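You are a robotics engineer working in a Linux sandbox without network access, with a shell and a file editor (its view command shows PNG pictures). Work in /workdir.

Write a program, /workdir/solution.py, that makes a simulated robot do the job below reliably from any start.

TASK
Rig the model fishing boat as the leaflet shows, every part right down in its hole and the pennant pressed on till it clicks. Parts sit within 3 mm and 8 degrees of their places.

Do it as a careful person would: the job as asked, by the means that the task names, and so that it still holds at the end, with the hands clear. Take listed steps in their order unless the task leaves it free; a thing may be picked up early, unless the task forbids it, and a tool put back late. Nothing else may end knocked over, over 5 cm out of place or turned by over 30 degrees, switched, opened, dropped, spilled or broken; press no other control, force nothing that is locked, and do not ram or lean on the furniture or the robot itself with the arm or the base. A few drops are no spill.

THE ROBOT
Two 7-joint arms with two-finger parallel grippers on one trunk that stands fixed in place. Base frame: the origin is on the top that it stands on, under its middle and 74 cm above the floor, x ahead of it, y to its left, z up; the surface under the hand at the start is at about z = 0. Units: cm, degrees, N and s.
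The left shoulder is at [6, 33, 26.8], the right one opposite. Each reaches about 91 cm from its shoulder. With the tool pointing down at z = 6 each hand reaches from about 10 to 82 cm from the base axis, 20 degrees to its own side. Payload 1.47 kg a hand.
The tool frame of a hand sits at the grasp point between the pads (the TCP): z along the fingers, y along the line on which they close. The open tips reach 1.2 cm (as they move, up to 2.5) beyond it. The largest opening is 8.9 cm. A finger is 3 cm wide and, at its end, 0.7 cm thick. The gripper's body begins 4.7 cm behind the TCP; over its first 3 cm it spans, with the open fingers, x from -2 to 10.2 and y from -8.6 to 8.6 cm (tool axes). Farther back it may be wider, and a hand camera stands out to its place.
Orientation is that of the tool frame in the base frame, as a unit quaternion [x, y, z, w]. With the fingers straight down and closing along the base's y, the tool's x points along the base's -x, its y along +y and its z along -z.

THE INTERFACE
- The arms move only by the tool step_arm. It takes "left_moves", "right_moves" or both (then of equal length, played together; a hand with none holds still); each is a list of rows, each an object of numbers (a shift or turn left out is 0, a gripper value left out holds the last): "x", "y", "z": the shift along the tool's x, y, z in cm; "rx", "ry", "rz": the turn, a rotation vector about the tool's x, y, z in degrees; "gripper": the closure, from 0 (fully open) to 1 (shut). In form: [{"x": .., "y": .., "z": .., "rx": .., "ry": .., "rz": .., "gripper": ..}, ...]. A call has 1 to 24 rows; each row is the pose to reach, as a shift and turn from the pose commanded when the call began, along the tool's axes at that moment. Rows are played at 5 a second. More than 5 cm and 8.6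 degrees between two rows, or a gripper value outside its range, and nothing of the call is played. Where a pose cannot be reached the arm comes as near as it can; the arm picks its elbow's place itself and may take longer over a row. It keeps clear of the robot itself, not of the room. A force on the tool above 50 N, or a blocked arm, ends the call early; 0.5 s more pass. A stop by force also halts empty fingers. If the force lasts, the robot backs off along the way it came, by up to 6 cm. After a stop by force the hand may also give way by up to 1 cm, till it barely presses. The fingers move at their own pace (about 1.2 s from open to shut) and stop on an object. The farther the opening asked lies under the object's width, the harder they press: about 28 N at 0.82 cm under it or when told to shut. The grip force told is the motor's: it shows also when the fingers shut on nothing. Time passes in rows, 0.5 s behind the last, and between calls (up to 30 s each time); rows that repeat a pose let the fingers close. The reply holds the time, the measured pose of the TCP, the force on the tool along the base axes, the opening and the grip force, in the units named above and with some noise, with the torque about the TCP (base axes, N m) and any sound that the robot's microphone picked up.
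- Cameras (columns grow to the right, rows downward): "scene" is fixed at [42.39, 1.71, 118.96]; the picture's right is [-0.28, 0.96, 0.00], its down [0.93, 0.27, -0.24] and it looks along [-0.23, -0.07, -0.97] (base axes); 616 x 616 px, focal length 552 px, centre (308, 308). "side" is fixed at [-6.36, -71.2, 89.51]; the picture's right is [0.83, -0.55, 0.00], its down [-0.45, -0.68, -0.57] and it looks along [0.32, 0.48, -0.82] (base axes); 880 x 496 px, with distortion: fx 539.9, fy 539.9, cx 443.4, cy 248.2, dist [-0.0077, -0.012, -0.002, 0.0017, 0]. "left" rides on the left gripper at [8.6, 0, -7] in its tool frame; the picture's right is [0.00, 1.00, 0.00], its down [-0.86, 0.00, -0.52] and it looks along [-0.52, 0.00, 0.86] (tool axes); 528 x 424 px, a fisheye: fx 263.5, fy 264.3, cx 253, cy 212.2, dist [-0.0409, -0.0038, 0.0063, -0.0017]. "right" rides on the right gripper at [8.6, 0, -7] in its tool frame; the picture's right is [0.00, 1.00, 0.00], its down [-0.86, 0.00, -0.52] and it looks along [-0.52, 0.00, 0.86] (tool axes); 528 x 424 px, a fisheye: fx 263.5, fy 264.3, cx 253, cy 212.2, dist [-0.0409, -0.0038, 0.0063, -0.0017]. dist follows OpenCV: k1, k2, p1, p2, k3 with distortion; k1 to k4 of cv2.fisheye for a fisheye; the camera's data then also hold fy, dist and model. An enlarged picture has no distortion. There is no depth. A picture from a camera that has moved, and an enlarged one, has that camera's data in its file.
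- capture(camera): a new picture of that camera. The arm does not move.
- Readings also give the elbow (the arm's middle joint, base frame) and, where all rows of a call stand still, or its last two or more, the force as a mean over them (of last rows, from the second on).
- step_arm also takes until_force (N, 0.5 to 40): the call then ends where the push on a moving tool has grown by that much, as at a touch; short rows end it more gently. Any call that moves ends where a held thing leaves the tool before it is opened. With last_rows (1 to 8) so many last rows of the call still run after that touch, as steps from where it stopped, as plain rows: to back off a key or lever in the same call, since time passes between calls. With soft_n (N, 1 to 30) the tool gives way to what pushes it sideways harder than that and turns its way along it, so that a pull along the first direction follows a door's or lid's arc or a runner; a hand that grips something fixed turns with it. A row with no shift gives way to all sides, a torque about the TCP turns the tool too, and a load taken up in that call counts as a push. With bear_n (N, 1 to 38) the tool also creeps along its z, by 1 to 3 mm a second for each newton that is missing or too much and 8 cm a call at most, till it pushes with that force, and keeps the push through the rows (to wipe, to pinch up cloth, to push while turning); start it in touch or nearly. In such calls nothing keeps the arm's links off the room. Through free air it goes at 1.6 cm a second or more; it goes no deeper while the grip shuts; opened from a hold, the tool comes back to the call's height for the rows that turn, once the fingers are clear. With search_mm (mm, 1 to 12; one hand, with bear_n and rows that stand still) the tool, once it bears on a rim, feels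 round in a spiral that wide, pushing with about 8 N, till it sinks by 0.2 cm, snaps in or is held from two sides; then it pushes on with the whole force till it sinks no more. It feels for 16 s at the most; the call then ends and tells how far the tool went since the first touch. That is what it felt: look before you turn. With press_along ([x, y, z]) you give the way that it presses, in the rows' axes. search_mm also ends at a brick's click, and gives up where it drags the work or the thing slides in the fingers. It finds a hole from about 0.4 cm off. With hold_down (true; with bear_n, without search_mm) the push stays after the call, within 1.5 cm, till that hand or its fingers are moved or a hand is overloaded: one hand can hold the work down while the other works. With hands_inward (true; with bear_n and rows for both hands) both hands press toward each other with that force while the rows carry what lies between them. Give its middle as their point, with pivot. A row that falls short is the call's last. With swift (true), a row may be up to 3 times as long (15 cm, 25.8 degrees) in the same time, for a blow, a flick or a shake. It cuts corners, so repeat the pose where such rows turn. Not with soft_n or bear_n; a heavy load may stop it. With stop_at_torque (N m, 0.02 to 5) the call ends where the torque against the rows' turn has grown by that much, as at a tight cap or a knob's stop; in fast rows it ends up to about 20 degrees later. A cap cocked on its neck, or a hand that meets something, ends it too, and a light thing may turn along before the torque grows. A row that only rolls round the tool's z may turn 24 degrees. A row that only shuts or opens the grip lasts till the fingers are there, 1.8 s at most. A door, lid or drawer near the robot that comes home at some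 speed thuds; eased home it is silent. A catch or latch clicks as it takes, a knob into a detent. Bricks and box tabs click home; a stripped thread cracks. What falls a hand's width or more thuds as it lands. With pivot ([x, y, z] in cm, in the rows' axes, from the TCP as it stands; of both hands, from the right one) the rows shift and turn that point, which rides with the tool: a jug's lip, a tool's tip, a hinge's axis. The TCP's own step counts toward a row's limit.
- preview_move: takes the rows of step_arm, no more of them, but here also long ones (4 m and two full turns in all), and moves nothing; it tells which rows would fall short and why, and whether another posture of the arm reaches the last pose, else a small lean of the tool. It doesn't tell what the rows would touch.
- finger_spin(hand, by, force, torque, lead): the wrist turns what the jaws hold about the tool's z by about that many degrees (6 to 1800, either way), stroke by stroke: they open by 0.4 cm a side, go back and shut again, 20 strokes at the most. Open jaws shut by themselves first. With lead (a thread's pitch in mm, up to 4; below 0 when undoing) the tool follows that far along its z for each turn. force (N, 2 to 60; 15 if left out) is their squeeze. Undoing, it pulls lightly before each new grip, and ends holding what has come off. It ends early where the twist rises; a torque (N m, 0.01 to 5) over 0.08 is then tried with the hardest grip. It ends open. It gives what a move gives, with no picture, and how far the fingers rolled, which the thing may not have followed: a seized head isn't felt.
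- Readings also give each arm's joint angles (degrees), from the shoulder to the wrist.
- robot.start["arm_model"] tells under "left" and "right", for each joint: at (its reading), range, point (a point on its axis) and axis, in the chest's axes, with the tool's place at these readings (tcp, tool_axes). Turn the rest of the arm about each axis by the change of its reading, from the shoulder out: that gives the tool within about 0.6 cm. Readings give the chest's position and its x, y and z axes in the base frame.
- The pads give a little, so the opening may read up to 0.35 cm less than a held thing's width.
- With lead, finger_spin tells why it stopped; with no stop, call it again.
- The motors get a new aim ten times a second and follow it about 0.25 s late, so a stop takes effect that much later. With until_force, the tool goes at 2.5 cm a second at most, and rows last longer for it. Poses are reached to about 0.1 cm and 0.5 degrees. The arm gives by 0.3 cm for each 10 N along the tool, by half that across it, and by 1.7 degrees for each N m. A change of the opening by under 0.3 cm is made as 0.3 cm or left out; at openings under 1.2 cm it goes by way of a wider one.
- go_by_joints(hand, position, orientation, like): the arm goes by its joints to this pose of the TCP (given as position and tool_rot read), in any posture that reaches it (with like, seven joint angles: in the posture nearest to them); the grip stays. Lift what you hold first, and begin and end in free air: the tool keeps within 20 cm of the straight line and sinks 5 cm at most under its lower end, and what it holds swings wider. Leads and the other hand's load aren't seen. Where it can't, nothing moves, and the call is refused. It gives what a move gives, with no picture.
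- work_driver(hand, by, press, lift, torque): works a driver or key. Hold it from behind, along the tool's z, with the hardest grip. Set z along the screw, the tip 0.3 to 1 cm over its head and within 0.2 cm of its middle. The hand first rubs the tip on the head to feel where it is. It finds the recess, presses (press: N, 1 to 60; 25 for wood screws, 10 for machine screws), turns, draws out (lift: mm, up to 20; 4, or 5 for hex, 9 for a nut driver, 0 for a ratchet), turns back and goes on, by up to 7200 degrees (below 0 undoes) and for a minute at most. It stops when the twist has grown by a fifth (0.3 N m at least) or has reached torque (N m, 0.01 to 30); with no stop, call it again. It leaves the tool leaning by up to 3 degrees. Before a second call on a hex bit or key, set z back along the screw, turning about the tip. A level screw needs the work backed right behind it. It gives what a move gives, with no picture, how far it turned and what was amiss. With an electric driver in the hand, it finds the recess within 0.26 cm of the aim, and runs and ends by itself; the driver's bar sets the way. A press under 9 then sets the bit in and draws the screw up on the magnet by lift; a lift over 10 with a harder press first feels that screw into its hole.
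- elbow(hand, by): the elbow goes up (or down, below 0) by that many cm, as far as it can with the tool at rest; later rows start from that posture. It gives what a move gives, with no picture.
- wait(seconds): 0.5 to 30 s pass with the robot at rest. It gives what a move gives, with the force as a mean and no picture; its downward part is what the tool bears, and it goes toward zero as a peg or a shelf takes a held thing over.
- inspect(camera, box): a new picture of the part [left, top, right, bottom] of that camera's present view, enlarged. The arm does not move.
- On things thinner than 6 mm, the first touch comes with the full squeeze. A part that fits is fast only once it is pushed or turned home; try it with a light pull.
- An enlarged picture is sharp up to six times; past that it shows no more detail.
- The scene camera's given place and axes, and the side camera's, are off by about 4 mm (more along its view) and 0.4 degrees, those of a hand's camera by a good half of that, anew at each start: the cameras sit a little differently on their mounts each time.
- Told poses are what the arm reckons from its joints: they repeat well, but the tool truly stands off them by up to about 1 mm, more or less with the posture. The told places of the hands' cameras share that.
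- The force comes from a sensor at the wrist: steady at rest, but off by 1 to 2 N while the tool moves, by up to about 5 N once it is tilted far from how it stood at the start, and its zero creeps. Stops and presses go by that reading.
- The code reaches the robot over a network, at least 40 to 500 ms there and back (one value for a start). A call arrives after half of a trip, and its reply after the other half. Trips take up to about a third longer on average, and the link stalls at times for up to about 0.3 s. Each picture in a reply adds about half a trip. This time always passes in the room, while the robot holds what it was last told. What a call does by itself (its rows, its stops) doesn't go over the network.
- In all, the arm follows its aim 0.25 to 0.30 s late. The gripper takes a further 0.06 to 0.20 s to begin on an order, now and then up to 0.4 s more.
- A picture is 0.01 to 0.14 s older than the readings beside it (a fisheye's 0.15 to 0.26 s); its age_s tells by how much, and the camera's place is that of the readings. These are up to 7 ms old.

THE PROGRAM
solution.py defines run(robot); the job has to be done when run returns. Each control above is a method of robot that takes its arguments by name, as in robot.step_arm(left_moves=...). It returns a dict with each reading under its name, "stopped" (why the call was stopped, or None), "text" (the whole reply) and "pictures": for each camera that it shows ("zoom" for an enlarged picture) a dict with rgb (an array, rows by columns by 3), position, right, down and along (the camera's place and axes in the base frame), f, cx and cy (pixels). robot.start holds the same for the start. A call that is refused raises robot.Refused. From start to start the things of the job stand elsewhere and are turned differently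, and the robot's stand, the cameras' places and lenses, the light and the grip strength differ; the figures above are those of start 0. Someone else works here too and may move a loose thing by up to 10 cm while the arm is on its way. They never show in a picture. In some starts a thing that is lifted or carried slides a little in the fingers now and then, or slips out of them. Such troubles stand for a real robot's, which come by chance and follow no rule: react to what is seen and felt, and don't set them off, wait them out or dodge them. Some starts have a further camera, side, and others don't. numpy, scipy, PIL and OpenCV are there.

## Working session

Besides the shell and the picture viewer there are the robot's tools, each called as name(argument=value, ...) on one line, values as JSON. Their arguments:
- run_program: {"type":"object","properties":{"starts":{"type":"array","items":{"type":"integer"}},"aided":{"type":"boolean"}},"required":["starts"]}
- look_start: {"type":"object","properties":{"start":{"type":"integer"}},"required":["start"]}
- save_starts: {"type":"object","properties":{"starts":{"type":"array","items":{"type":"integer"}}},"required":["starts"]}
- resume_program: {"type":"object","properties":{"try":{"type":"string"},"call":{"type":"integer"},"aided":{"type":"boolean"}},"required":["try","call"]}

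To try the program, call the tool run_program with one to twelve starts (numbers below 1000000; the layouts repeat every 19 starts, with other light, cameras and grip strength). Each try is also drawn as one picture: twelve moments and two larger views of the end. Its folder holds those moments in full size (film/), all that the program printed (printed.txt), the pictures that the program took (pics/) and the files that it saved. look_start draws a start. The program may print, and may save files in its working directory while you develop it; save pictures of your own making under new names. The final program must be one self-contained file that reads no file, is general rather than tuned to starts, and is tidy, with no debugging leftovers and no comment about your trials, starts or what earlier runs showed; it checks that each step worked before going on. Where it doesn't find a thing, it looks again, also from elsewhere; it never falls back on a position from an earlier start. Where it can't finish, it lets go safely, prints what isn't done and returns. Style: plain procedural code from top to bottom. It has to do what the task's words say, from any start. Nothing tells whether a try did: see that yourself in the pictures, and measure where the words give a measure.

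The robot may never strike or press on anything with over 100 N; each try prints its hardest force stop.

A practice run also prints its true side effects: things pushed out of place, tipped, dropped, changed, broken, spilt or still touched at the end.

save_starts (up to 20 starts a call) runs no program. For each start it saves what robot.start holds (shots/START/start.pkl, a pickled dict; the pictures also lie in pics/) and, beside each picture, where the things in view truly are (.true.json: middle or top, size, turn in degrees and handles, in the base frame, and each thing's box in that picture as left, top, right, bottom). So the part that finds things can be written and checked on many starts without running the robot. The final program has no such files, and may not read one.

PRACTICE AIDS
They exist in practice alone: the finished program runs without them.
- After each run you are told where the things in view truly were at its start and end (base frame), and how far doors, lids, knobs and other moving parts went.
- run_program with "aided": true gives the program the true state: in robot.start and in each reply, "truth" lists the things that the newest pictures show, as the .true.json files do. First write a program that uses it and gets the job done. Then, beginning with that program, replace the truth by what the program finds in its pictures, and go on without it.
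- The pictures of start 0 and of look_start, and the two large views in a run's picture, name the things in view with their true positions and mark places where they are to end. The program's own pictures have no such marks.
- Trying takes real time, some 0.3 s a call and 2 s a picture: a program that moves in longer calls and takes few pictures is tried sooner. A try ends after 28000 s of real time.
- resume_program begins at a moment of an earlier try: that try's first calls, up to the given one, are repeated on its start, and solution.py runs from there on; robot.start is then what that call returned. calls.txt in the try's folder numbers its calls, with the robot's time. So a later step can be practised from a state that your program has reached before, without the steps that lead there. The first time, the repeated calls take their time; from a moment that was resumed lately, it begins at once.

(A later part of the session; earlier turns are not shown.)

```bash
cd /workdir && cat src/c_arms.py src/d_motion.py
```

```text
# ---------------------------------------------------------------- the arms and the room they need

HANDS = ("left", "right")
OTHER = {"left": "right", "right": "left"}
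MIRROR = {"left": np.array([1.0, -1, 1]), "right": np.ones(3)}
WIDEST = 8.87
CAMERA = pose((8.6, 0, -7), turn(EY, -31.15) @ turn(EZ, 90))
TO_CAMERA = np.array([0.6, 0, -0.8])    # from the finger tips

# The right arm stretched upright, from its shoulder; the left one is its mirror image.
JOINTS = np.array([(0, 0, 0), (0, 0, 0), (0, 0, 0), (5.25, 0, 29.3),
                   (-2.5, 0, 63.55), (-2.5, 0, 63.55), (-10.1, 0, 88.23)])
LOWEST = np.array([-163, -104, -163, 40, -163, -83, -160])
HIGHEST = np.array([163, 106, 163, 174, 163, 166, 160])
PARKED = np.array([-150.0, -8, 80, 84, 0, 90, 0])
# Balls that cover the links: link, x, y, z, radius.
LINK_BALLS = np.array([
    (1, 0, 7, 0, 5.8), (1, 0, 8, 6, 5), (1, 0, 7, 11, 5.5), (1, 0, 1, 11, 5.5), (1, 0, 0, 17, 4.8),
    (2, 1, 0, 23, 4.8), (2, 5.25, 3, 29.3, 5.3), (2, 5.25, -2, 29.3, 5),
    (3, 5.25, -7, 29.3, 5.3), (3, 1, -8, 33, 4.5), (3, -2.5, -6.5, 37, 5), (3, -2.5, 0, 38, 5),
    (3, -2.5, 0, 43, 4.6), (4, -2.5, 0, 48, 4.6), (4, -2.5, -4, 53, 4), (4, -2.5, -6, 58, 3.8),
    (4, -2.5, -4.5, 63.5, 4.6), (5, -2.5, 1.5, 63.5, 4.8), (5, -9.5, 0, 59.5, 4.3),
    (5, -10.1, 0, 65, 4.3)])
UPPER_ARM, FOREARM, WRIST, HAND, PALM = slice(0, 5), slice(5, 15), slice(15, None), slice(21, None), slice(21, 22)
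FOOT_BALLS = np.array([(0, 0, -25, 6.8), (0, 0, -19, 5.4), (0, 0, -13, 5.4), (0, 0, -7, 5.4), (0, 0, 0, 5.7)])
POST_BALLS = np.array([(0, 0, 3, 5.5), (0, 0, 9, 5.5), (4, 0, 10, 3), (-7, 0, 10, 5), (-9.5, 1, 79, 8)]
                      + [(0.5 - 0.207 * z, 0, z, 3) for z in range(14, 76, 3)])

now = {}       # the robot, its newest reply, and what is known about each hand
places = {}    # the pose of each thing that has been found and is not in a hand


def tip_reach(width):
    """How far the finger tips stand beyond the TCP at that opening."""
    return np.sqrt(5.5 ** 2 - (width / 2 - 0.89) ** 2) - 2.9


def both_sides(balls):
    return np.vstack([balls, np.multiply(balls, (1, -1, 1, 1))])


def rough_hand(width):
    """A few large balls that cover the gripper, in the tool frame."""
    y, z = width / 2, tip_reach(width)
    body = [(0, 0, -18, 4.8), (0, 0, -12.5, 4.5), (9.2, 0, -8.4, 2.2), (6, 0, -10.8, 2.4)]
    side = [(0, y + 0.4, z - 1.4, 1.9), (0, y + 0.9, z - 4, 2), (0, 3.2 + 0.35 * width, z - 7, 2.5),
            (0, 2.2, -7.6, 3.3)]
    return np.vstack([body, both_sides(side)])


def fine_hand(width):
    """Many small balls that follow the fingers closely and the rest of the gripper with room to spare."""
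    y, z = width / 2, tip_reach(width)
    side = [(x, y + 0.33, z - 0.33 - 0.7 * i, 0.33) for x in np.linspace(-1.27, 1.27, 5) for i in range(6)]
    side += [(x, y + out, z - 0.12, 0.17) for x in (-1.48, 1.48) for out in (0.1, 0.58)]
    side += [(x, y + 0.8, z - 1.35 - 0.9 * i, 0.58) for x in (-0.3, 0.3) for i in range(4)]
    for x in (-0.9, 0.9):
        side += [(x, y + 1.2, z - 4.7, 1.15), (x, y + 2.7, z - 6.1, 1.6)]
        side += [(x, across, -6.1, 2.25) for across in (0.7, 2.2, 3.7)]
    side += [(0, 3.8 + 0.35 * width, z - 7.2, 2.3), (0, 2.2, -9, 3.6)]
    body = [(0, 0, -18, 5.4), (0, 0, -15, 5), (0, 0, -12, 4.9),
            (9.3, 0, -8.3, 2.5), (7.3, 0, -10, 2.4), (5.2, 0, -11.3, 2.4)]
    return np.vstack([body, both_sides(side)])


def hinge(degrees, joint):
    """Rotation matrices for angles of a joint; the even joints turn about z, the odd ones about y."""
    c, s = np.cos(np.radians(degrees)), np.sin(np.radians(degrees))
    i, j, k = (2, 0, 1) if joint % 2 else (0, 1, 2)
    axes = np.zeros((len(c), 3, 3))
    axes[:, i, i], axes[:, j, j], axes[:, j, i], axes[:, i, j], axes[:, k, k] = c, c, s, -s, 1
    return axes


def link_frames(hand, postures):
    """Axes (mirrored for the left arm) and joint points of all links in each posture."""
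    postures = np.atleast_2d(postures)
    axes, points = np.empty((len(postures), 7, 3, 3)), np.empty((len(postures), 7, 3))
    frame, point = np.diag(MIRROR[hand]), now[hand]["shoulder"]
    for joint in range(7):
        point = point + frame @ (JOINTS[joint] - JOINTS[max(joint - 1, 0)])
        frame = frame @ hinge(postures[:, joint], joint)
        axes[:, joint], points[:, joint] = frame, point
    return axes, points


def tool_at(hand, posture):
    axes, points = link_frames(hand, posture)
    return pose(points[0, 6], axes[0, 6] * MIRROR[hand] * (-1, -1, 1))


def postures_for(hand, T):
    """A spread of the postures within the joints' range that put the tool at T."""
    roll = np.tile(np.arange(-160.0, 161, 5), 2)
    flange = MIRROR[hand][:, None] * T[:3, :3] * MIRROR[hand] * (-1, -1, 1)
    last = flange @ hinge(-roll, 6)
    wrist = MIRROR[hand] * (T[:3, 3] - now[hand]["shoulder"]) - last @ (JOINTS[6] - JOINTS[5])
    upper, fore = JOINTS[3], JOINTS[4] - JOINTS[3]
    bend = ((wrist ** 2).sum(1) - upper @ upper - fore @ fore) / (2 * np.sqrt((upper @ upper) * (fore @ fore)))
    elbow = np.degrees(np.arccos(bend.clip(-1, 1)) + np.arccos(unit(upper) @ unit(fore)))
    before = -fore - upper @ hinge(elbow, 3)
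    after = -np.einsum("nji,nj->ni", last, wrist)
    sine = -after[:, 1] / before[:, 0]
    swing = np.arcsin(sine.clip(-1, 1))
    swing[len(roll) // 2:] = np.pi - swing[len(roll) // 2:]
    nod = np.arctan2(before[:, 0] * np.cos(swing), before[:, 2]) - np.arctan2(after[:, 0], after[:, 2])
    outer = np.column_stack([elbow, np.degrees(swing), np.degrees(nod), roll])
    ball = last @ (hinge(outer[:, 0], 3) @ hinge(outer[:, 1], 4) @ hinge(outer[:, 2], 5)).transpose(0, 2, 1)
    inner = np.degrees([np.arctan2(ball[:, 1, 2], ball[:, 0, 2]), np.arccos(ball[:, 2, 2].clip(-1, 1)),
                        np.arctan2(ball[:, 2, 1], -ball[:, 2, 0])]).T
    found = np.hstack([inner, outer])[(abs(bend) < 1) & (abs(sine) < 1)]
    found = np.vstack([found, found * (1, -1, 1, 1, 1, 1, 1) + (180, 0, 180, 0, 0, 0, 0)])
    found = (found + 180) % 360 - 180
    return found[in_range(found)]


def in_range(postures):
    return ((postures >= LOWEST) & (postures <= HIGHEST)).all(-1)


def strain(postures):
    """How awkward postures are: twisted, or near the end of a joint's range."""
    share = (2 * postures - LOWEST - HIGHEST) / (HIGHEST - LOWEST)
    return 0.6 * (share ** 10).sum(-1) + share ** 2 @ (0.5, 0.1, 0.9, 0, 0.9, 0.1, 0.1)


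def follow(hand, posture, poses):
    """The postures through which the arm follows the poses with the least motion, or None."""
    way = []
    for T in poses:
        for _ in range(8):
            axes, points = (value[0] for value in link_frames(hand, posture))
            tool = axes[6] * MIRROR[hand] * (-1, -1, 1)
            error = np.r_[(T[:3, 3] - points[6]) / 30, cv2.Rodrigues(T[:3, :3] @ tool.T)[0].ravel()]
            if error @ error < 1e-5:
                break
            spins = np.array([axes[j, :, 1] if j % 2 else axes[j, :, 2] for j in range(7)]) * MIRROR[hand][1]
            rates = np.vstack([np.cross(spins, points[6] - points).T / 30, spins.T])
            posture = posture + np.degrees(rates.T @ np.linalg.solve(rates @ rates.T + 1e-4 * np.eye(6), error))
        if error @ error >= 1e-5 or not in_range(posture):
            return None
        way.append(posture)
    return np.array(way)


def arm_balls(hand, postures, tool_balls):
    """Centres (posture, ball, xyz) and radii of the balls of the links and of the tool."""
    axes, points = link_frames(hand, postures)
    link = np.r_[LINK_BALLS[:, 0].astype(int), np.full(len(tool_balls), 6)]
    local = np.vstack([LINK_BALLS[:, 1:4] - JOINTS[link[:len(LINK_BALLS)]],
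                       tool_balls[:, :3] * MIRROR[hand] * (-1, -1, 1)])
    centres = np.einsum("nbij,bj->nbi", axes[:, link], local) + points[:, link]
    return centres, np.r_[LINK_BALLS[:, 4], tool_balls[:, 3]]


def ball_gaps(centres, radii, other_centres, other_radii):
    """For each posture, the least gap between two sets of balls."""
    squares = ((centres ** 2).sum(-1)[..., None] + (other_centres ** 2).sum(-1)[..., None, :]
               - 2 * centres @ np.swapaxes(other_centres, -1, -2))
    return (np.sqrt(abs(squares)) - radii[:, None] - other_radii).min((-1, -2))


def robot_gaps(hand, centres, radii, other_arm):
    """For each posture, the least gap to the post, to the other arm and within the arm itself."""
    own_foot, other_foot = (FOOT_BALLS + np.r_[now[side]["shoulder"], 0] for side in (hand, OTHER[hand]))
    fixed, feet = np.vstack([POST_BALLS, other_foot, other_arm]), np.vstack([own_foot[:4], other_foot])
    return np.min([ball_gaps(centres, radii, fixed[:, :3], fixed[:, 3]),
                   ball_gaps(centres[:, PALM], radii[PALM] + 1.7, feet[:, :3], feet[:, 3]),
                   ball_gaps(centres[:, WRIST], radii[WRIST], own_foot[:, :3], own_foot[:, 3]),
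                   ball_gaps(centres[:, WRIST], radii[WRIST], centres[:, UPPER_ARM], radii[UPPER_ARM]),
                   ball_gaps(centres[:, HAND], radii[HAND], centres[:, FOREARM], radii[FOREARM])], axis=0)


def room_gaps(room, centres, radii, enough=5.0):
    """For each set of balls, the least gap (up to enough) to the things and the table."""
    gaps = centres[..., 2] - radii - room["floor"]
    for group in (radii < 1, radii >= 1):
        if group.any():
            far = room["tree"].query(centres[..., group, :], distance_upper_bound=radii[group].max() + enough)[0]
            gaps[..., group] = np.minimum(gaps[..., group], far - radii[group])
    return np.minimum(gaps.min(-1) - room.get("spare", 0), enough)


def free_gaps(hand, postures, tool_balls, room, other_arm, enough=5.0):
    """For each posture, the least gap of the whole arm to anything."""
    centres, radii = arm_balls(hand, postures, tool_balls)
    moving = slice(FOREARM.start, None)
    return np.minimum(room_gaps(room, centres[:, moving], radii[moving], enough),
                      robot_gaps(hand, centres, radii, other_arm))


def find_way(hand, first, last, tool_balls, room, other_arm, direct):
    """Postures from first to last between which the joints may turn evenly, or None."""
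    chance = now["chance"]
    ends = free_gaps(hand, [first, last], tool_balls, room, other_arm) - 0.3
    for count, margin in ((0, 3), (150, 3), (400, 2), (800, 1.2)):
        share, raised = chance.random((2, count, 1))
        nodes = first + (last - first) * (1.4 * share - 0.2).clip(0, 1)
        nodes[:, 1::2] += ((-25, 50, 0) - nodes[:, 1::2]) * raised ** 2
        nodes += chance.normal(size=(count, 7)) * chance.random((count, 1)) * (10 + count / 15)
        nodes = np.vstack([first, last, nodes[in_range(nodes)]])
        keep = free_gaps(hand, nodes, tool_balls, room, other_arm) > margin + 1
        keep[:2] = True
        nodes = nodes[keep][:200]
        lengths = np.linalg.norm((nodes[:, None] - nodes) * (1, 1.5, 1, 1.2, 0.6, 0.6, 0.25), axis=2) + 10
        lengths[:2, :2] *= direct
        for _ in range(1 + count):
            before = dijkstra(lengths, indices=1, return_predecessors=True)[1]
            if before[0] < 0:
                break
            route = [0]
            while route[-1] != 1:
                route.append(before[route[-1]])
            for a, b in zip(route, route[1:]):
                steps = np.linspace(nodes[a], nodes[b], int(abs(nodes[a] - nodes[b]).max() / 2) + 2)
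                eased = [gap + 0.1 * abs(steps - end).max(1) for gap, end in zip(ends, (first, last))]
                needed = np.minimum(np.min(eased, axis=0), margin)
                if (free_gaps(hand, steps, tool_balls, room, other_arm, margin) < needed).any():
                    lengths[a, b] = lengths[b, a] = 0
                    lengths[[a, b]] *= 1.08
                    lengths[:, [a, b]] *= 1.08
                    break
            else:
                return nodes[route]
    return None


# ---------------------------------------------------------------- moving

TALLEST = 27.0    # the arms stay above this height until they have seen what stands on the table


class Trouble(Exception):
    """A step did not work."""


class OutOfReach(Trouble):
    """An arm cannot get to where it is wanted."""


def note_readings(reply):
    for hand in HANDS:
        axes = Rotation.from_quat(reply[hand + "_tool_rot"]).as_matrix()
        now[hand].update(tool=pose(reply[hand + "_position"], axes),
                         posture=np.array(reply[hand + "_joint angles"]),
                         width=float(np.clip(reply[hand + "_grip_width"], 0, WIDEST)),
                         force=np.array(reply[hand + "_wrist_force"]))
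    now["heard"] += str(reply.get("heard", ""))
    hand = holder()
    if hand and ("left the tool" in (reply["stopped"] or "") or now[hand]["width"] < 0.4 * now[hand]["bite"] - 0.1):
        name = lose(hand)
        set_opening(hand, now[hand]["bite"] + RELEASE)
        raise Trouble(f"the {name} has slipped out")
    return reply


def holder():
    return next((hand for hand in HANDS if now[hand]["holds"]), None)


def held_pose(hand):
    return now[hand]["tool"] @ now[hand]["hold"]


def lose(hand):
    """Note that the hand no longer has its part, and where that was; gives its name."""
    arm = now[hand]
    name = arm["holds"]
    now["lost"][name] = held_pose(hand)
    arm.update(holds=None, hold=None)
    return name


def begin(robot):
    places.clear()
    now.clear()
    now.update(robot=robot, chance=np.random.default_rng(0), floor=TALLEST, seated=[], lost={}, laid=set(), heard="")
    for hand in HANDS:
        shoulder = np.add(robot.start["chest position"], robot.start["arm_model"][hand]["point"][0])
        now[hand] = dict(shoulder=shoulder, camera=CAMERA, holds=None, hold=None, tried=[])
    note_readings(robot.start)


def step(hand, rows, **options):
    return note_readings(now["robot"].step_arm(**{hand + "_moves": rows}, **options))


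def play(hand, poses, **options):
    """Move the tool through the poses, one in each row."""
    ways = inverse(now[hand]["tool"]) @ np.array(poses)
    rows = np.hstack([ways[:, :3, 3], turn_vector(ways[:, :3, :3])]).tolist()
    return step(hand, [dict(zip(("x", "y", "z", "rx", "ry", "rz"), row)) for row in rows], **options)


def move(hand, goal, stride=2.5, **options):
    """Move the tool straight to the goal, by at most a stride in each row."""
    way = inverse(now[hand]["tool"]) @ goal
    count = int(np.clip(np.ceil(max(np.linalg.norm(way[:3, 3]) / stride, turn_angle(way) / 6)), 1, 24))
    change = np.r_[way[:3, 3], np.radians(turn_vector(way[:3, :3]))]
    return play(hand, [now[hand]["tool"] @ twist(change * (i + 1) / count) for i in range(count)], **options)


def set_opening(hand, width):
    return step(hand, [{"gripper": float(np.clip(1 - width / WIDEST, 0, 1))}] * 2)


def room_without(*names, **more):
    """What the arms must keep off: the table, all things but those named, and any more that are given."""
    crusts = [apply(T, SHAPES[kind(name)]["crust"]) for name, T in {**places, **more}.items() if name not in names]
    return dict(tree=cKDTree(np.vstack(crusts + [POST_BALLS[:1, :3]]), balanced_tree=False), floor=now["floor"])


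def gripper_poses(hand, tool=None, wider=0.0):
    """The poses of the fingers and the palm, as they are or with the tool elsewhere and opened wider."""
    tool, width = now[hand]["tool"] if tool is None else tool, now[hand]["width"] + wider
    finger = pose((0, width / 2, tip_reach(width) - 0.1))
    return {f"palm {hand}": tool,
            **{f"finger {hand} {wider} {side}": tool @ pose(axes=turn(EZ, side)) @ finger for side in (0, 180)}}


def load_balls(name, hold):
    """Balls that cover a part at that pose in the hand."""
    centres = thin(SHAPES[kind(name)]["crust"], 1.6)
    return np.column_stack([apply(hold, centres), np.full(len(centres), 0.8)])


def tool_balls(hand):
    arm = now[hand]
    balls = rough_hand(arm["width"])
    return np.vstack([balls, load_balls(arm["holds"], arm["hold"])]) if arm["holds"] else balls


def standing_arm(hand, posture=None):
    """The balls of an arm that stands still, where it is or in the posture given."""
    centres, radii = arm_balls(hand, now[hand]["posture"] if posture is None else posture, tool_balls(hand))
    return np.column_stack([centres[0], radii])


def check_arrival(hand, reply):
    if reply["stopped"]:
        raise Trouble(f"the {hand} arm was stopped: {reply['stopped']}")


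def is_safe_hop(hand, postures, room):
    """Whether one call keeps the tool near its line, and the elbow clear even if it takes the laziest posture."""
    a, b, c = tools = [tool_at(hand, posture) for posture in postures]
    if np.linalg.norm(b[:3, 3] - (a[:3, 3] + c[:3, 3]) / 2) > 12 or b[2, 3] < min(a[2, 3], c[2, 3]) - 2.5:
        return False
    lazy = follow(hand, postures[0], tools)
    centres, radii = arm_balls(hand, [*postures, postures[0] if lazy is None else lazy[-1]], np.empty((0, 4)))
    gap = room_gaps(room, centres[1:3, FOREARM.start:], radii[FOREARM.start:], 14).min()
    return gap == 14 or np.linalg.norm(centres[3] - centres[2], axis=1).max() < max(gap - 2, 1.5)


def swing(hand, first, last, room):
    """Turn the joints evenly from the first posture to the last, in safe hops."""
    middle, goal = first + (last - first) * now["chance"].uniform(0.4, 0.6), tool_at(hand, last)
    if is_safe_hop(hand, [first, middle, last], room):
        check_arrival(hand, note_readings(now["robot"].go_by_joints(
            hand=hand, position=goal[:3, 3].tolist(), like=last.tolist(),
            orientation=Rotation.from_matrix(goal[:3, :3]).as_quat().tolist())))
    else:
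        swing(hand, first, middle, room)
        swing(hand, middle, last, room)


def trace(hand, posture, room, other_arm):
    """Lead the tool some way toward where that posture has it, if the arm can follow it freely."""
    arm, poses = now[hand], [now[hand]["tool"]]
    for between in np.linspace(arm["posture"], posture, 200):
        if not is_near(tool_at(hand, between), poses[-1], 3, 5):
            poses.append(tool_at(hand, between))
    poses = [*poses, tool_at(hand, posture)][:25]
    postures = follow(hand, arm["posture"], poses)
    if postures is not None:
        gaps = free_gaps(hand, postures, tool_balls(hand), room, other_arm)
        if gaps.min() > min(1, gaps[0] - 0.3):
            check_arrival(hand, play(hand, poses[1:]))


def travel(hand, posture):
    """Take the arm to that posture by a free way; where the robot refuses one, in rows or by another."""
    arm, room, other_arm = now[hand], room_without(), standing_arm(OTHER[hand])
    for refusals in range(10):
        there = is_near(arm["tool"], tool_at(hand, posture), 0.7, 1)
        if there and abs(arm["posture"] - posture).max() < 1 + 8 * refusals:
            return
        way = find_way(hand, arm["posture"], posture, tool_balls(hand), room, other_arm, refusals % 3 < 2)
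        if way is None:
            break
        try:
            for first, last in zip(way, way[1:]):
                swing(hand, first, last, room)
            return
        except now["robot"].Refused:
            trace(hand, last, room, other_arm)
    raise OutOfReach(f"the {hand} arm finds no way")


def is_parked(hand):
    return abs(now[hand]["posture"] - PARKED).max() < 10


def park(hand):
    if not is_parked(hand):
        travel(hand, PARKED)


def go(hand, posture):
    """Take the arm to the posture, after clearing the other away unless that holds out a part."""
    if holder() != OTHER[hand]:
        park(OTHER[hand])
    travel(hand, posture)
```

```bash
cd /workdir && cat src/e_vision.py
```

```text
# ---------------------------------------------------------------- matching shapes to pictures

EDGE_DIRECTIONS = 8
UPRIGHT = 0.04    # how much an upright match is favoured over a lying one
GRID = np.array([pose((x, y, 0)) - pose() for x in range(-5, 6) for y in range(-5, 6)])    # level shifts of a pose
TINT = np.array([[1, -1, 0], [0, -1, 1], [1 / 3, 1 / 3, 1 / 3]], np.float32)
# Mean and spread of log(red / green), log(blue / green) and log(brightness / that of the table).
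COLOURS = {
    "table": ((-0.11, -0.23, 0.0), (0.045, 0.05, 0.25)), "green": ((-0.23, -0.36, -0.18), (0.08, 0.06, 0.25)),
    "wood": ((0.3, -0.46, 0.22), (0.055, 0.07, 0.18)), "brown": ((0.41, -0.48, 0.0), (0.07, 0.09, 0.22)),
    "dark": ((0.38, -0.34, -0.45), (0.07, 0.12, 0.32)), "black": ((0.08, -0.14, -0.7), (0.11, 0.11, 0.32)),
    "white": ((0.09, -0.15, 0.45), (0.08, 0.08, 0.28)), "red": ((0.72, -0.3, -0.25), (0.11, 0.12, 0.25)),
    "juice": ((0.68, -0.52, -0.6), (0.18, 0.16, 0.25)), "yellow": ((0.35, -0.85, -0.1), (0.1, 0.17, 0.3)),
    "blue": ((-0.05, 0.42, -0.15), (0.13, 0.2, 0.3))}


def read_picture(hand, shot):
    """Prepare an enlarged picture: its true camera pose, its edges and what stands in its way."""
    told = Rotation.from_matrix(np.column_stack([shot["right"], shot["down"], shot["along"]])).as_matrix()
    arm = now[hand]
    arm["tool"] = tool = pose(shot["position"], told) @ inverse(CAMERA)
    smooth = cv2.GaussianBlur(shot["rgb"].astype(np.float32), (0, 0), 1.0)
    slopes = np.array([cv2.Sobel(smooth, -1, 1, 0), cv2.Sobel(smooth, -1, 0, 1)]) / 8
    grain = np.percentile(np.sqrt((slopes[:, ::4, ::4] ** 2).sum((0, 3))), 35)
    return dict(smooth=smooth, slopes=slopes, faint=max(1.5, 2.5 * grain), f=shot["f"],
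                centre=np.array([shot["cx"], shot["cy"]]) - 0.5, size=np.array(smooth.shape[1::-1]),
                camera=tool @ arm["camera"], tool=tool, hand=hand, distances=[],
                gripper={**gripper_poses("left"), **gripper_poses("right")})


def snap(hand, points, least=3.0):
    """An enlarged picture from the hand's camera that shows these points, and at least that many cm."""
    lens = now["robot"].start["pictures"][hand]
    seen = apply(inverse(now[hand]["tool"] @ now[hand]["camera"]), np.atleast_2d(points))
    seen = np.vstack([seen, seen.mean(0) + box(least, least, 0)])
    matrix = np.array([[lens["f"], 0, lens["cx"]], [0, lens["fy"], lens["cy"]], [0, 0, 1]])
    flat = seen[None, :, :2] / seen[None, :, 2:].clip(1)
    pixels = cv2.fisheye.distortPoints(flat, matrix, np.array(lens["dist"]))[0].clip((70, 20), (440, 370))
    middle, half = (pixels.min(0) + pixels.max(0)) / 2, (np.ptp(pixels, axis=0) / 2 + 8).clip(36, 160)
    frame = np.r_[middle - half, middle + half].clip(0).astype(int).tolist()
    time.sleep(0.25)    # pictures are older than the readings, so the arm must have stood still a while
    return read_picture(hand, now["robot"].inspect(camera=hand, box=frame)["pictures"]["zoom"])


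def project(picture, points):
    seen = apply(inverse(picture["camera"]), points)
    return seen[..., :2] / seen[..., 2:].clip(0.5) * picture["f"] + picture["centre"]


def sight(picture, pixels):
    """The directions in which the camera sees these pixels."""
    flat = (pixels - picture["centre"]) / picture["f"]
    return flat @ picture["camera"][:3, :2].T + picture["camera"][:3, 2]


def in_frame(picture, pixels, border=4):
    return ((pixels > border) & (pixels < picture["size"] - 1 - border)).all(-1)


def screens(picture, but):
    """The poses of all that is known to stand in the picture, but for one thing."""
    things = {**places, **picture["gripper"]}
    for hand in HANDS:
        if now[hand]["holds"]:
            tool = picture["tool"] if hand == picture["hand"] else now[hand]["tool"]
            things[now[hand]["holds"]] = tool @ now[hand]["hold"]
    return {name: T for name, T in things.items() if name != but}


def first_hits(eye, things, targets):
    """For the line of sight to each target: the share of it at which it meets a thing, and that colour."""
    rays = unit(targets - eye)
    shares, colours = np.full(len(targets), np.inf), np.full(len(targets), "table", "U8")
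    for name, T in things.items():
        body, back = SHAPES[kind(name)], inverse(T)
        middle = apply(T, body["middle"]) - eye
        near = np.flatnonzero(middle @ middle - (rays @ middle) ** 2 < body["radius"] ** 2)
        if len(near):
            hits = ray_hits(body, apply(back, eye), apply(back, targets[near]))
            nearer = hits.min(1) < shares[near]
            shares[near[nearer]] = hits.min(1)[nearer]
            colours[near[nearer]] = body["colours"][hits.argmin(1)[nearer]]
    return shares, colours


def cover(names, points):
    """How deep each point lies under the top of the things named."""
    shares = first_hits(1e5 * EZ, {name: places[name] for name in names}, np.reshape(points, (-1, 3)))[0]
    return 1e5 * (1 - shares.clip(max=1)).reshape(np.shape(points)[:-1])


def view_of(picture, name):
    """The picture made ready for matching one thing against all else that is known."""
    return dict(picture, body=SHAPES[kind(name)], screens=screens(picture, name))


def in_work_area(points):
    """Whether a loose part may lie at each point: on the table, this side of the bottles, not behind the leaflet."""
    x, y, _ = np.transpose(points)
    inside = (-6 < x) & (x < 75) & ((places["clutter"][1, 3] - 8 if "clutter" in places else -80) < y) & (y < 100)
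    if "leaflet" in places:
        behind, aside, _ = apply(inverse(places["leaflet"]), points).T
        inside &= (behind < 1) | (abs(aside) > 21)
    return inside


def colour_gains(view):
    """For each colour, at half size: how much better it explains each pixel than the known things do."""
    if "gains" not in view:
        tints = np.log(view["smooth"][::2, ::2] + 8) @ TINT.T
        rows, columns = np.mgrid[2:view["size"][1]:6, 2:view["size"][0]:6]
        eye, rays = view["camera"][:3, 3], sight(view, np.column_stack([columns.ravel(), rows.ravel()]))
        depths, expected = first_hits(eye, view["screens"], eye + rays)
        expected[np.isinf(depths) & ~in_work_area(eye - rays * eye[2] / rays[:, 2:].clip(max=-1e-3))] = "any"
        view["depths"], expected = np.float32(depths.reshape(rows.shape)), expected.reshape(rows.shape)
        casts = np.vstack([tints[1::3, 1::3][expected == colour] - mean for colour, (mean, _) in COLOURS.items()])
        casts = np.vstack([casts[abs(casts[:, :2]).max(1) < 0.14], [(0, 0, 4.7)] * 50])
        tints -= np.median(casts, axis=0)
        odds = {colour: -0.25 * (((tints - np.float32(mean)) / np.float32(spread)) ** 2).sum(2)
                for colour, (mean, spread) in COLOURS.items()}
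        best = np.max(list(odds.values()), axis=0).clip(-3)
        likeness = {colour: np.exp(odd - best) for colour, odd in odds.items()}
        explained = np.zeros_like(best)
        for colour in np.unique(expected):
            around = cv2.dilate(np.float32(expected == colour), np.ones((3, 3)))
            explained = np.maximum(explained, cv2.resize(around, best.shape[::-1]) * likeness.get(colour, 1))
        view["gains"] = {colour: like - explained for colour, like in likeness.items()}
    return view["gains"]


def edge_distances(view):
    """For each direction of an edge's normal: the distance from each pixel to the nearest such edge."""
    if not view["distances"]:
        gx, gy = view["slopes"]
        edges = cv2.Canny(np.int16(gx * 16), np.int16(gy * 16), view["faint"] * 10, view["faint"] * 20,
                          L2gradient=True) > 0
        doubled = np.arctan2((2 * gx * gy).sum(2), (gx * gx - gy * gy).sum(2))
        for direction in np.arange(EDGE_DIRECTIONS) * 2 * np.pi / EDGE_DIRECTIONS:
            others = np.ones(edges.shape, np.uint8)
            others[edges] = np.cos(doubled[edges] - direction) < 0.76
            view["distances"].append(cv2.distanceTransform(others, cv2.DIST_L2, 3).clip(0, 1000))
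    return view["distances"]


def direction_bins(vectors):
    return np.round(np.arctan2(vectors[:, 1], vectors[:, 0]) / np.pi * EDGE_DIRECTIONS).astype(int) % EDGE_DIRECTIONS


def outline(view, T, spacing=0.1):
    """Points of the body at which the picture should show an edge, the edge's normal there, and their solids.

    Each direction gets the points of 12 cm of edges at most, so that short ends count beside long sides.
    """
    body, eye = view["body"], apply(inverse(T), view["camera"][:3, 3])
    ends = body["corners"][body["ends"]]
    facing = np.einsum("ekj,ej->ek", body["normals"], eye - ends[:, 0])
    edges = np.flatnonzero((facing[:, 0] * facing[:, 1] < 0) & (body["colours"][body["owner"]] != "any"))
    lengths = np.linalg.norm(np.cross(ends[edges, 1] - ends[edges, 0], unit(ends[edges].mean(1) - eye)), axis=1)
    directions = direction_bins(np.diff(project(view, apply(T, ends[edges])), axis=1)[:, 0])
    stations = np.arange(spacing / 2, lengths.sum(), spacing)
    on = np.searchsorted(np.cumsum(lengths), stations)
    share = ((np.cumsum(lengths)[on] - stations) / lengths[on])[:, None]
    edges = edges[on]
    points = ends[edges, 0] * share + ends[edges, 1] * (1 - share)
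    shown = in_frame(view, project(view, apply(T, points)))
    groups = [np.flatnonzero(shown & (directions[on] == direction)) for direction in range(EDGE_DIRECTIONS)]
    shown = np.concatenate([group[::int(len(group) * spacing / 12) + 1] for group in groups])
    points, edges = points[shown], edges[shown]
    outward = unit(np.cross(ends[edges, 1] - ends[edges, 0], points - eye))
    outward *= np.sign((outward * body["normals"][edges].sum(1)).sum(1))[:, None]
    pixel = outward * np.linalg.norm(points - eye, axis=1, keepdims=True) / view["f"]
    own = body["owner"][edges]
    within, beside = ray_hits(body, eye, points - 0.6 * pixel), ray_hits(body, eye, points + 1.5 * pixel)
    keep = np.isfinite(within.min(1)) & (within.argmin(1) == own) & (beside.min(1) > 0.97)
    keep &= (beside.min(1) > 1.02) | (body["colours"][beside.argmin(1)] != body["colours"][own])
    hidden = first_hits(apply(T, eye), view["screens"], apply(T, np.r_[points - 2 * pixel, points + 3 * pixel]))[0]
    keep &= hidden.reshape(2, -1).min(0) > 1 - 0.3 / np.linalg.norm(points - eye, axis=1)
    return points[keep], unit((outward[keep] @ T[:3, :3].T @ view["camera"][:3, :3])[:, :2]), own[keep]


def visible_dots(view, T, count=400):
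    """Points of the body's surface that the picture should show, their colours and their shares of its view."""
    body, eye = view["body"], apply(inverse(T), view["camera"][:3, 3])
    dots, colours = body["dots"][:count], body["colours"][body["dot_owner"][:count]]
    facing = (body["dot_normals"][:count] * unit(eye - dots)).sum(1)
    keep = (facing > 0.15) & (colours != "any")
    keep[keep] = ray_hits(body, eye, dots[keep]).min(1) > 0.9999
    whole = facing[keep].sum()
    keep &= in_frame(view, project(view, apply(T, dots)))
    keep[keep] = first_hits(apply(T, eye), view["screens"], apply(T, dots[keep]))[0] > 0.99
    return dots[keep], colours[keep], facing[keep] / max(whole, 1e-9)


def rate(view, T, poses, slack):
    """How well edges and colours in the view suit each of these poses near T, within the slack (cm)."""
    def values(image, points, shrink):
        pixels = project(view, apply_each(poses, points))
        return cv2.remap(image, np.float32(pixels / shrink), None, cv2.INTER_LINEAR, borderMode=cv2.BORDER_REPLICATE)

    scale = view["f"] / np.linalg.norm(apply(T, view["body"]["middle"]) - view["camera"][:3, 3])
    scores = np.zeros(len(poses))
    points, normals, _ = outline(view, T, 0.17)
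    directions = direction_bins(normals)
    counts = np.bincount(directions, minlength=EDGE_DIRECTIONS)
    for direction in np.flatnonzero(counts):
        apart = values(edge_distances(view)[direction], points[directions == direction], 1)
        near = 1 / (1 + (apart / np.hypot(1.2, slack * scale)) ** 2)
        scores += near.mean(1) * counts[direction] ** 0.7 / ((counts ** 0.7).sum() + 5)
    dots, colours, shares = visible_dots(view, T)
    for colour in np.unique(colours):
        scores += 0.5 * values(colour_gains(view)[colour], dots[colours == colour], 2) @ shares[colours == colour]
    return scores


def nearest_edges(picture, pixels, normals, reach):
    """Along each normal, the offset (pixels) to the likeliest edge and how clear that edge is."""
    offsets = np.arange(-reach - 1, reach + 2.0)
    grid = (pixels[:, None] + normals[:, None] * offsets[:, None]).astype(np.float32)
    gx, gy = (cv2.remap(slope, grid, None, cv2.INTER_LINEAR) for slope in picture["slopes"])
    nx, ny = normals.T[:, :, None, None]
    across, along = np.linalg.norm(gx * nx + gy * ny, axis=2), np.linalg.norm(gx * ny - gy * nx, axis=2)
    before, here, after = across[:, :-2], across[:, 1:-1], across[:, 2:]
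    clear = ((here - 2 * along[:, 1:-1]).clip(0) / picture["faint"]) ** 2
    clear = clear / (clear + 1) * (here > before) * (here >= after)
    best = np.arange(len(pixels)), (clear * here ** 0.25 * np.exp(-(offsets[1:-1] / reach) ** 2)).argmax(1)
    fraction = (before - after)[best] / (2 * (before - 2 * here + after)[best] - 1e-9)
    return offsets[1:-1][best[1]] + fraction.clip(-1, 1), clear[best]


def refine(views, T, frame, play, change=np.zeros(6), reaches=(8, 5, 3, 2)):
    """Pull the outline onto the edges in all the views; each solid may seem a little thicker or thinner.

    The play is the expected error of T along and about the frame's axes, the change a first guess at it.
    Gives the pose, and the share of the outline that then lies on an edge.
    """
    inner, solids = inverse(frame) @ T, np.eye(len(views[0]["body"]["solids"]))
    T, support = frame @ twist(change * play) @ inner, 0.0
    for reach in reaches:
        rows = []
        for view in views:
            points, normals, owners = outline(view, T)
            if len(points) < 10:
                continue
            points = apply(T, points)
            offsets, clear = nearest_edges(view, project(view, points), normals, reach)
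            seen = apply(inverse(view["camera"]), points)
            scale = view["f"] / seen[:, 2:]
            pull = np.column_stack([normals, -(normals * seen[:, :2]).sum(1) / seen[:, 2]]) * scale
            pull = pull @ view["camera"][:3, :3].T @ frame[:3, :3]
            rates = np.hstack([pull, np.cross(apply(inverse(frame), points), pull)]) * play
            swells = solids[owners] * scale * 0.012
            rows.append(np.column_stack([offsets, clear, np.hypot(1.5, 0.03 * scale), rates, swells]))
        if not rows:
            return T, 0.0
        rows = np.vstack(rows)
        (offsets, clear, noise), rates = rows[:, :3].T, rows[:, 3:]
        so_far, misses = np.r_[change, np.zeros(len(solids))], offsets
        for _ in range(5):
            weighted = rates.T * clear / noise ** 2 / (1 + (misses / np.maximum(reach / 3, noise / 2)) ** 2)
            update = np.linalg.solve(weighted @ rates + np.eye(len(so_far)), weighted @ offsets - so_far)
            misses = offsets - rates @ update
        change = change + update[:6]
        T = frame @ twist(change * play) @ inner
        support = np.mean(clear * (abs(misses) < noise))
    return T, support


def fit(views, T, frame, play):
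    """The pose near T that suits the views best, and its support; frame and play as for refine."""
    chance, play = np.random.default_rng(0), np.asarray(play)
    inner = inverse(frame) @ T
    extent = max(play[:3].max(), play[3:].max() * views[0]["body"]["radius"])
    best = np.zeros((1, 6))
    for spread in (1.3, 0.4, 0.15, 0.05)[:2 + 2 * (extent > 0.25)]:
        changes = np.vstack([best, best[chance.integers(len(best), size=1200)] + spread * chance.normal(size=(1200, 6))])
        poses = frame @ twists(changes * play) @ inner
        scores = np.mean([rate(view, poses[0], poses, 0.25 * spread * extent) for view in views], axis=0)
        order = np.argsort(0.002 * (changes ** 2).sum(1) - scores)
        best = changes[order[:12]]
    results = [refine(views, T, frame, play, change) for change in (np.zeros(6), best[0])]
    return results[int(results[1][1] > results[0][1] + 0.01)]


def widening_fit(views, T, frame, play, wider_plays):
    """A fit within the play or, where that is poor, a clearly better one within the wider plays."""
    T, support = fit(views, T, frame, play)
    for number, wider in enumerate(wider_plays):
        if support < (0.72 if number else 0.86):
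            other = fit(views, T, frame, wider)
            T, support = other if other[1] > support + 0.08 else (T, support)
    return T, support


def best_first(matches):
    return sorted(matches, key=lambda match: -match[0])


def likely_spots(view, colours):
    """Spots (strength, pixel) at which these colours of the view's thing gather unexplained."""
    body, gains = view["body"], colour_gains(view)
    shares = np.mean(body["colours"][body["dot_owner"], None] == colours, axis=0)
    blur = 0.07 * np.sqrt(body["area"] * shares.sum()) * view["f"] / view["camera"][2, 3]
    shrink = max(1, int(blur / 2))
    heat = 0
    for colour, share in zip(colours, shares / shares.sum()):
        if colour != "any":
            gain = cv2.resize(gains[colour].clip(0), None, fx=1 / shrink, fy=1 / shrink, interpolation=cv2.INTER_AREA)
            inner, outer = (ndimage.gaussian_filter(gain, wide * blur / shrink, mode="constant") for wide in (1, 3))
            telling = 0.1 if colour in ("white", "black") else 1
            heat = heat + np.sqrt(telling * share * (inner - outer).clip(0))
    rows, columns = np.nonzero(heat == ndimage.maximum_filter(heat, int(4 * blur / shrink) | 1).clip(0.05))
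    return zip(heat[rows, columns], np.column_stack([columns, rows]) * 2 * shrink + shrink - 1)


def best_rests(view, name, colours, pixel, level):
    """The best matches (score, pose) of the thing resting at that level, with these colours about that pixel."""
    body, eye, ray = view["body"], view["camera"][:3, 3], sight(view, pixel)
    pitch, coloured = 0.12 + 0.05 * body["radius"], np.isin(body["colours"], colours)[body["dot_owner"][:400]]
    shifts, matches = GRID * pitch, []
    for rest in rest_poses(name):
        twins = len(same_turns(name, 12)) if abs(rest[2, 2]) > 0.99 else 1
        for yaw in range(0, 360 // twins, 12):
            T = pose(level * EZ, turn(EZ, yaw)) @ rest
            facing = (-body["dot_normals"][:400] @ T[:3, :3].T @ ray).clip(1e-6) * coloured
            seen = apply(T, facing @ body["dots"][:400] / facing.sum())
            T = shifted(T, eye + ray * (seen[2] - eye[2]) / ray[2] - seen)
            scores = rate(view, T, T + shifts, pitch)
            matches.append((scores.max() + UPRIGHT * rest[2, 2], T + shifts[scores.argmax()]))
    results = []
    for _, T in best_first(matches)[:5]:
        frame = pose(apply(T, body["middle"]))
        reach = int(np.clip(1.5 * pitch * view["f"] / eye[2], 3, 16))
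        T = refine([view], T, frame, (pitch, pitch, 0.005, 0.0005, 0.0005, 0.15), reaches=(reach, reach, 3, 2))[0]
        results.append((rate(view, T, T[None], 0.05)[0] + UPRIGHT * (T[2, 2] - 1), T))
    return results


def search(name, pictures, allowed, spots, colours=()):
    """Matches (score, pose) of the thing at rest, the best first, where all its colours or these gather most."""
    body, seeds, matches, apart = SHAPES[kind(name)], [], [], []
    colours = np.unique(colours or body["colours"])
    for picture in pictures:
        view, eye = view_of(picture, name), picture["camera"][:3, 3]
        for heat, pixel in likely_spots(view, colours):
            ray = sight(view, pixel)
            foot = eye - ray * eye[2] / min(ray[2], -1e-3)
            if allowed(foot):
                seeds.append((heat, view, pixel, eye, foot))
    for _, view, pixel, eye, foot in best_first(seeds)[:spots]:
        matches += best_rests(view, name, colours, pixel, 0.0)
        for top in TOPS if name in SEATS else ():
            if np.isfinite(first_hits(eye, {top: places[top]}, foot[None])[0][0]):
                matches += best_rests(view, name, colours, pixel, places[top][2, 3])
    for score, T in best_first(matches):
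        point = apply(T, body["middle"])
        if allowed(point) and all(np.linalg.norm(point - apply(known, body["middle"])) > 4 for _, known in apart):
            apart.append((score, T))
    return apart


def distinct(name, poses):
    """The poses without those in which the thing lies about as in an earlier one."""
    kept, twins = [], same_turns(name, 12)
    for T in poses:
        if not any(is_near(T @ twin, known, 1, 12) for twin in twins for known in kept):
            kept.append(T)
    return kept


def colour_cloud(views, colour, cells):
    """How well the views that show these points in space agree that each has that colour, unexplained."""
    votes = 0
    for view in views:
        gains, pixels = np.float32(colour_gains(view)[colour]), np.float32(project(view, cells))
        gains = cv2.dilate(np.minimum(gains, 2 * gains), np.ones((3, 3)))
        shown = cv2.remap(view["depths"], pixels / 6, None, cv2.INTER_NEAREST)
        shown = shown > apply(inverse(view["camera"]), cells)[..., 2] - 0.5
        votes = votes + shown * cv2.remap(gains, pixels / 2, None, cv2.INTER_LINEAR)
    return (0.5 + 0.5 * votes / len(views)).clip(0) ** 4


def search_space(name, views, target, reach):
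    """Rough poses, leaning in any way, at which a thing within reach of the target shows its colours in all views."""
    body, chance = SHAPES[kind(name)], now["chance"]
    pitch, size = (reach + body["radius"]) / 50, (100, 100, 85)
    corner = np.maximum(target - pitch * np.divide(size, 2), (-np.inf, -np.inf, -pitch))
    cells = corner + pitch * np.indices(size).reshape(3, size[0], -1).transpose(1, 2, 0)
    dots, colours = body["dots"][:200], body["colours"][body["dot_owner"][:200]]
    clouds = {colour: colour_cloud(views, colour, cells).reshape(size) for colour in np.unique(colours)}
    poses = twists(np.hstack([np.zeros((20000, 3)), Rotation.random(20000, chance).as_rotvec()]))
    for some, (colour, cloud) in zip(np.array_split(poses, len(clouds)), clouds.items()):
        odds = np.float64(cloud.ravel()) ** 3 + 1e-12
        anchors = chance.choice(dots[colours == colour], len(some))
        some[:, :3, 3] = (chance.choice(cells.reshape(-1, 3), len(some), p=odds / odds.sum())
                          - np.einsum("nij,nj->ni", some[:, :3, :3], anchors))
    for blur, count in ((0.7, 80), (0.7, 80), (0.35, 60), (0.35, 60), (0.18, 40), (0.18, 40), (0.1, 40)):
        scores = 0
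        for colour, cloud in clouds.items():
            at = np.moveaxis(apply_each(poses, dots[colours == colour]) - corner, -1, 0) / pitch
            values = ndimage.map_coordinates(ndimage.gaussian_filter(cloud, blur / pitch), at, order=1)
            scores = scores + values.mean(1) * np.mean(colours == colour) ** 0.5
        winners = np.arange(0, len(poses), 100) + scores.reshape(-1, 100).argmax(1)
        best = poses[winners[np.argsort(-scores[winners])[:count]]]
        changes = chance.normal(size=(100 * count, 6)) * blur * np.repeat((0.7, 1.5 / body["radius"]), 3)
        changes[::100] = 0
        poses = np.repeat(best, 100, axis=0) @ pose(body["middle"]) @ twists(changes) @ pose(-body["middle"])
    return distinct(name, best)[:10]
```

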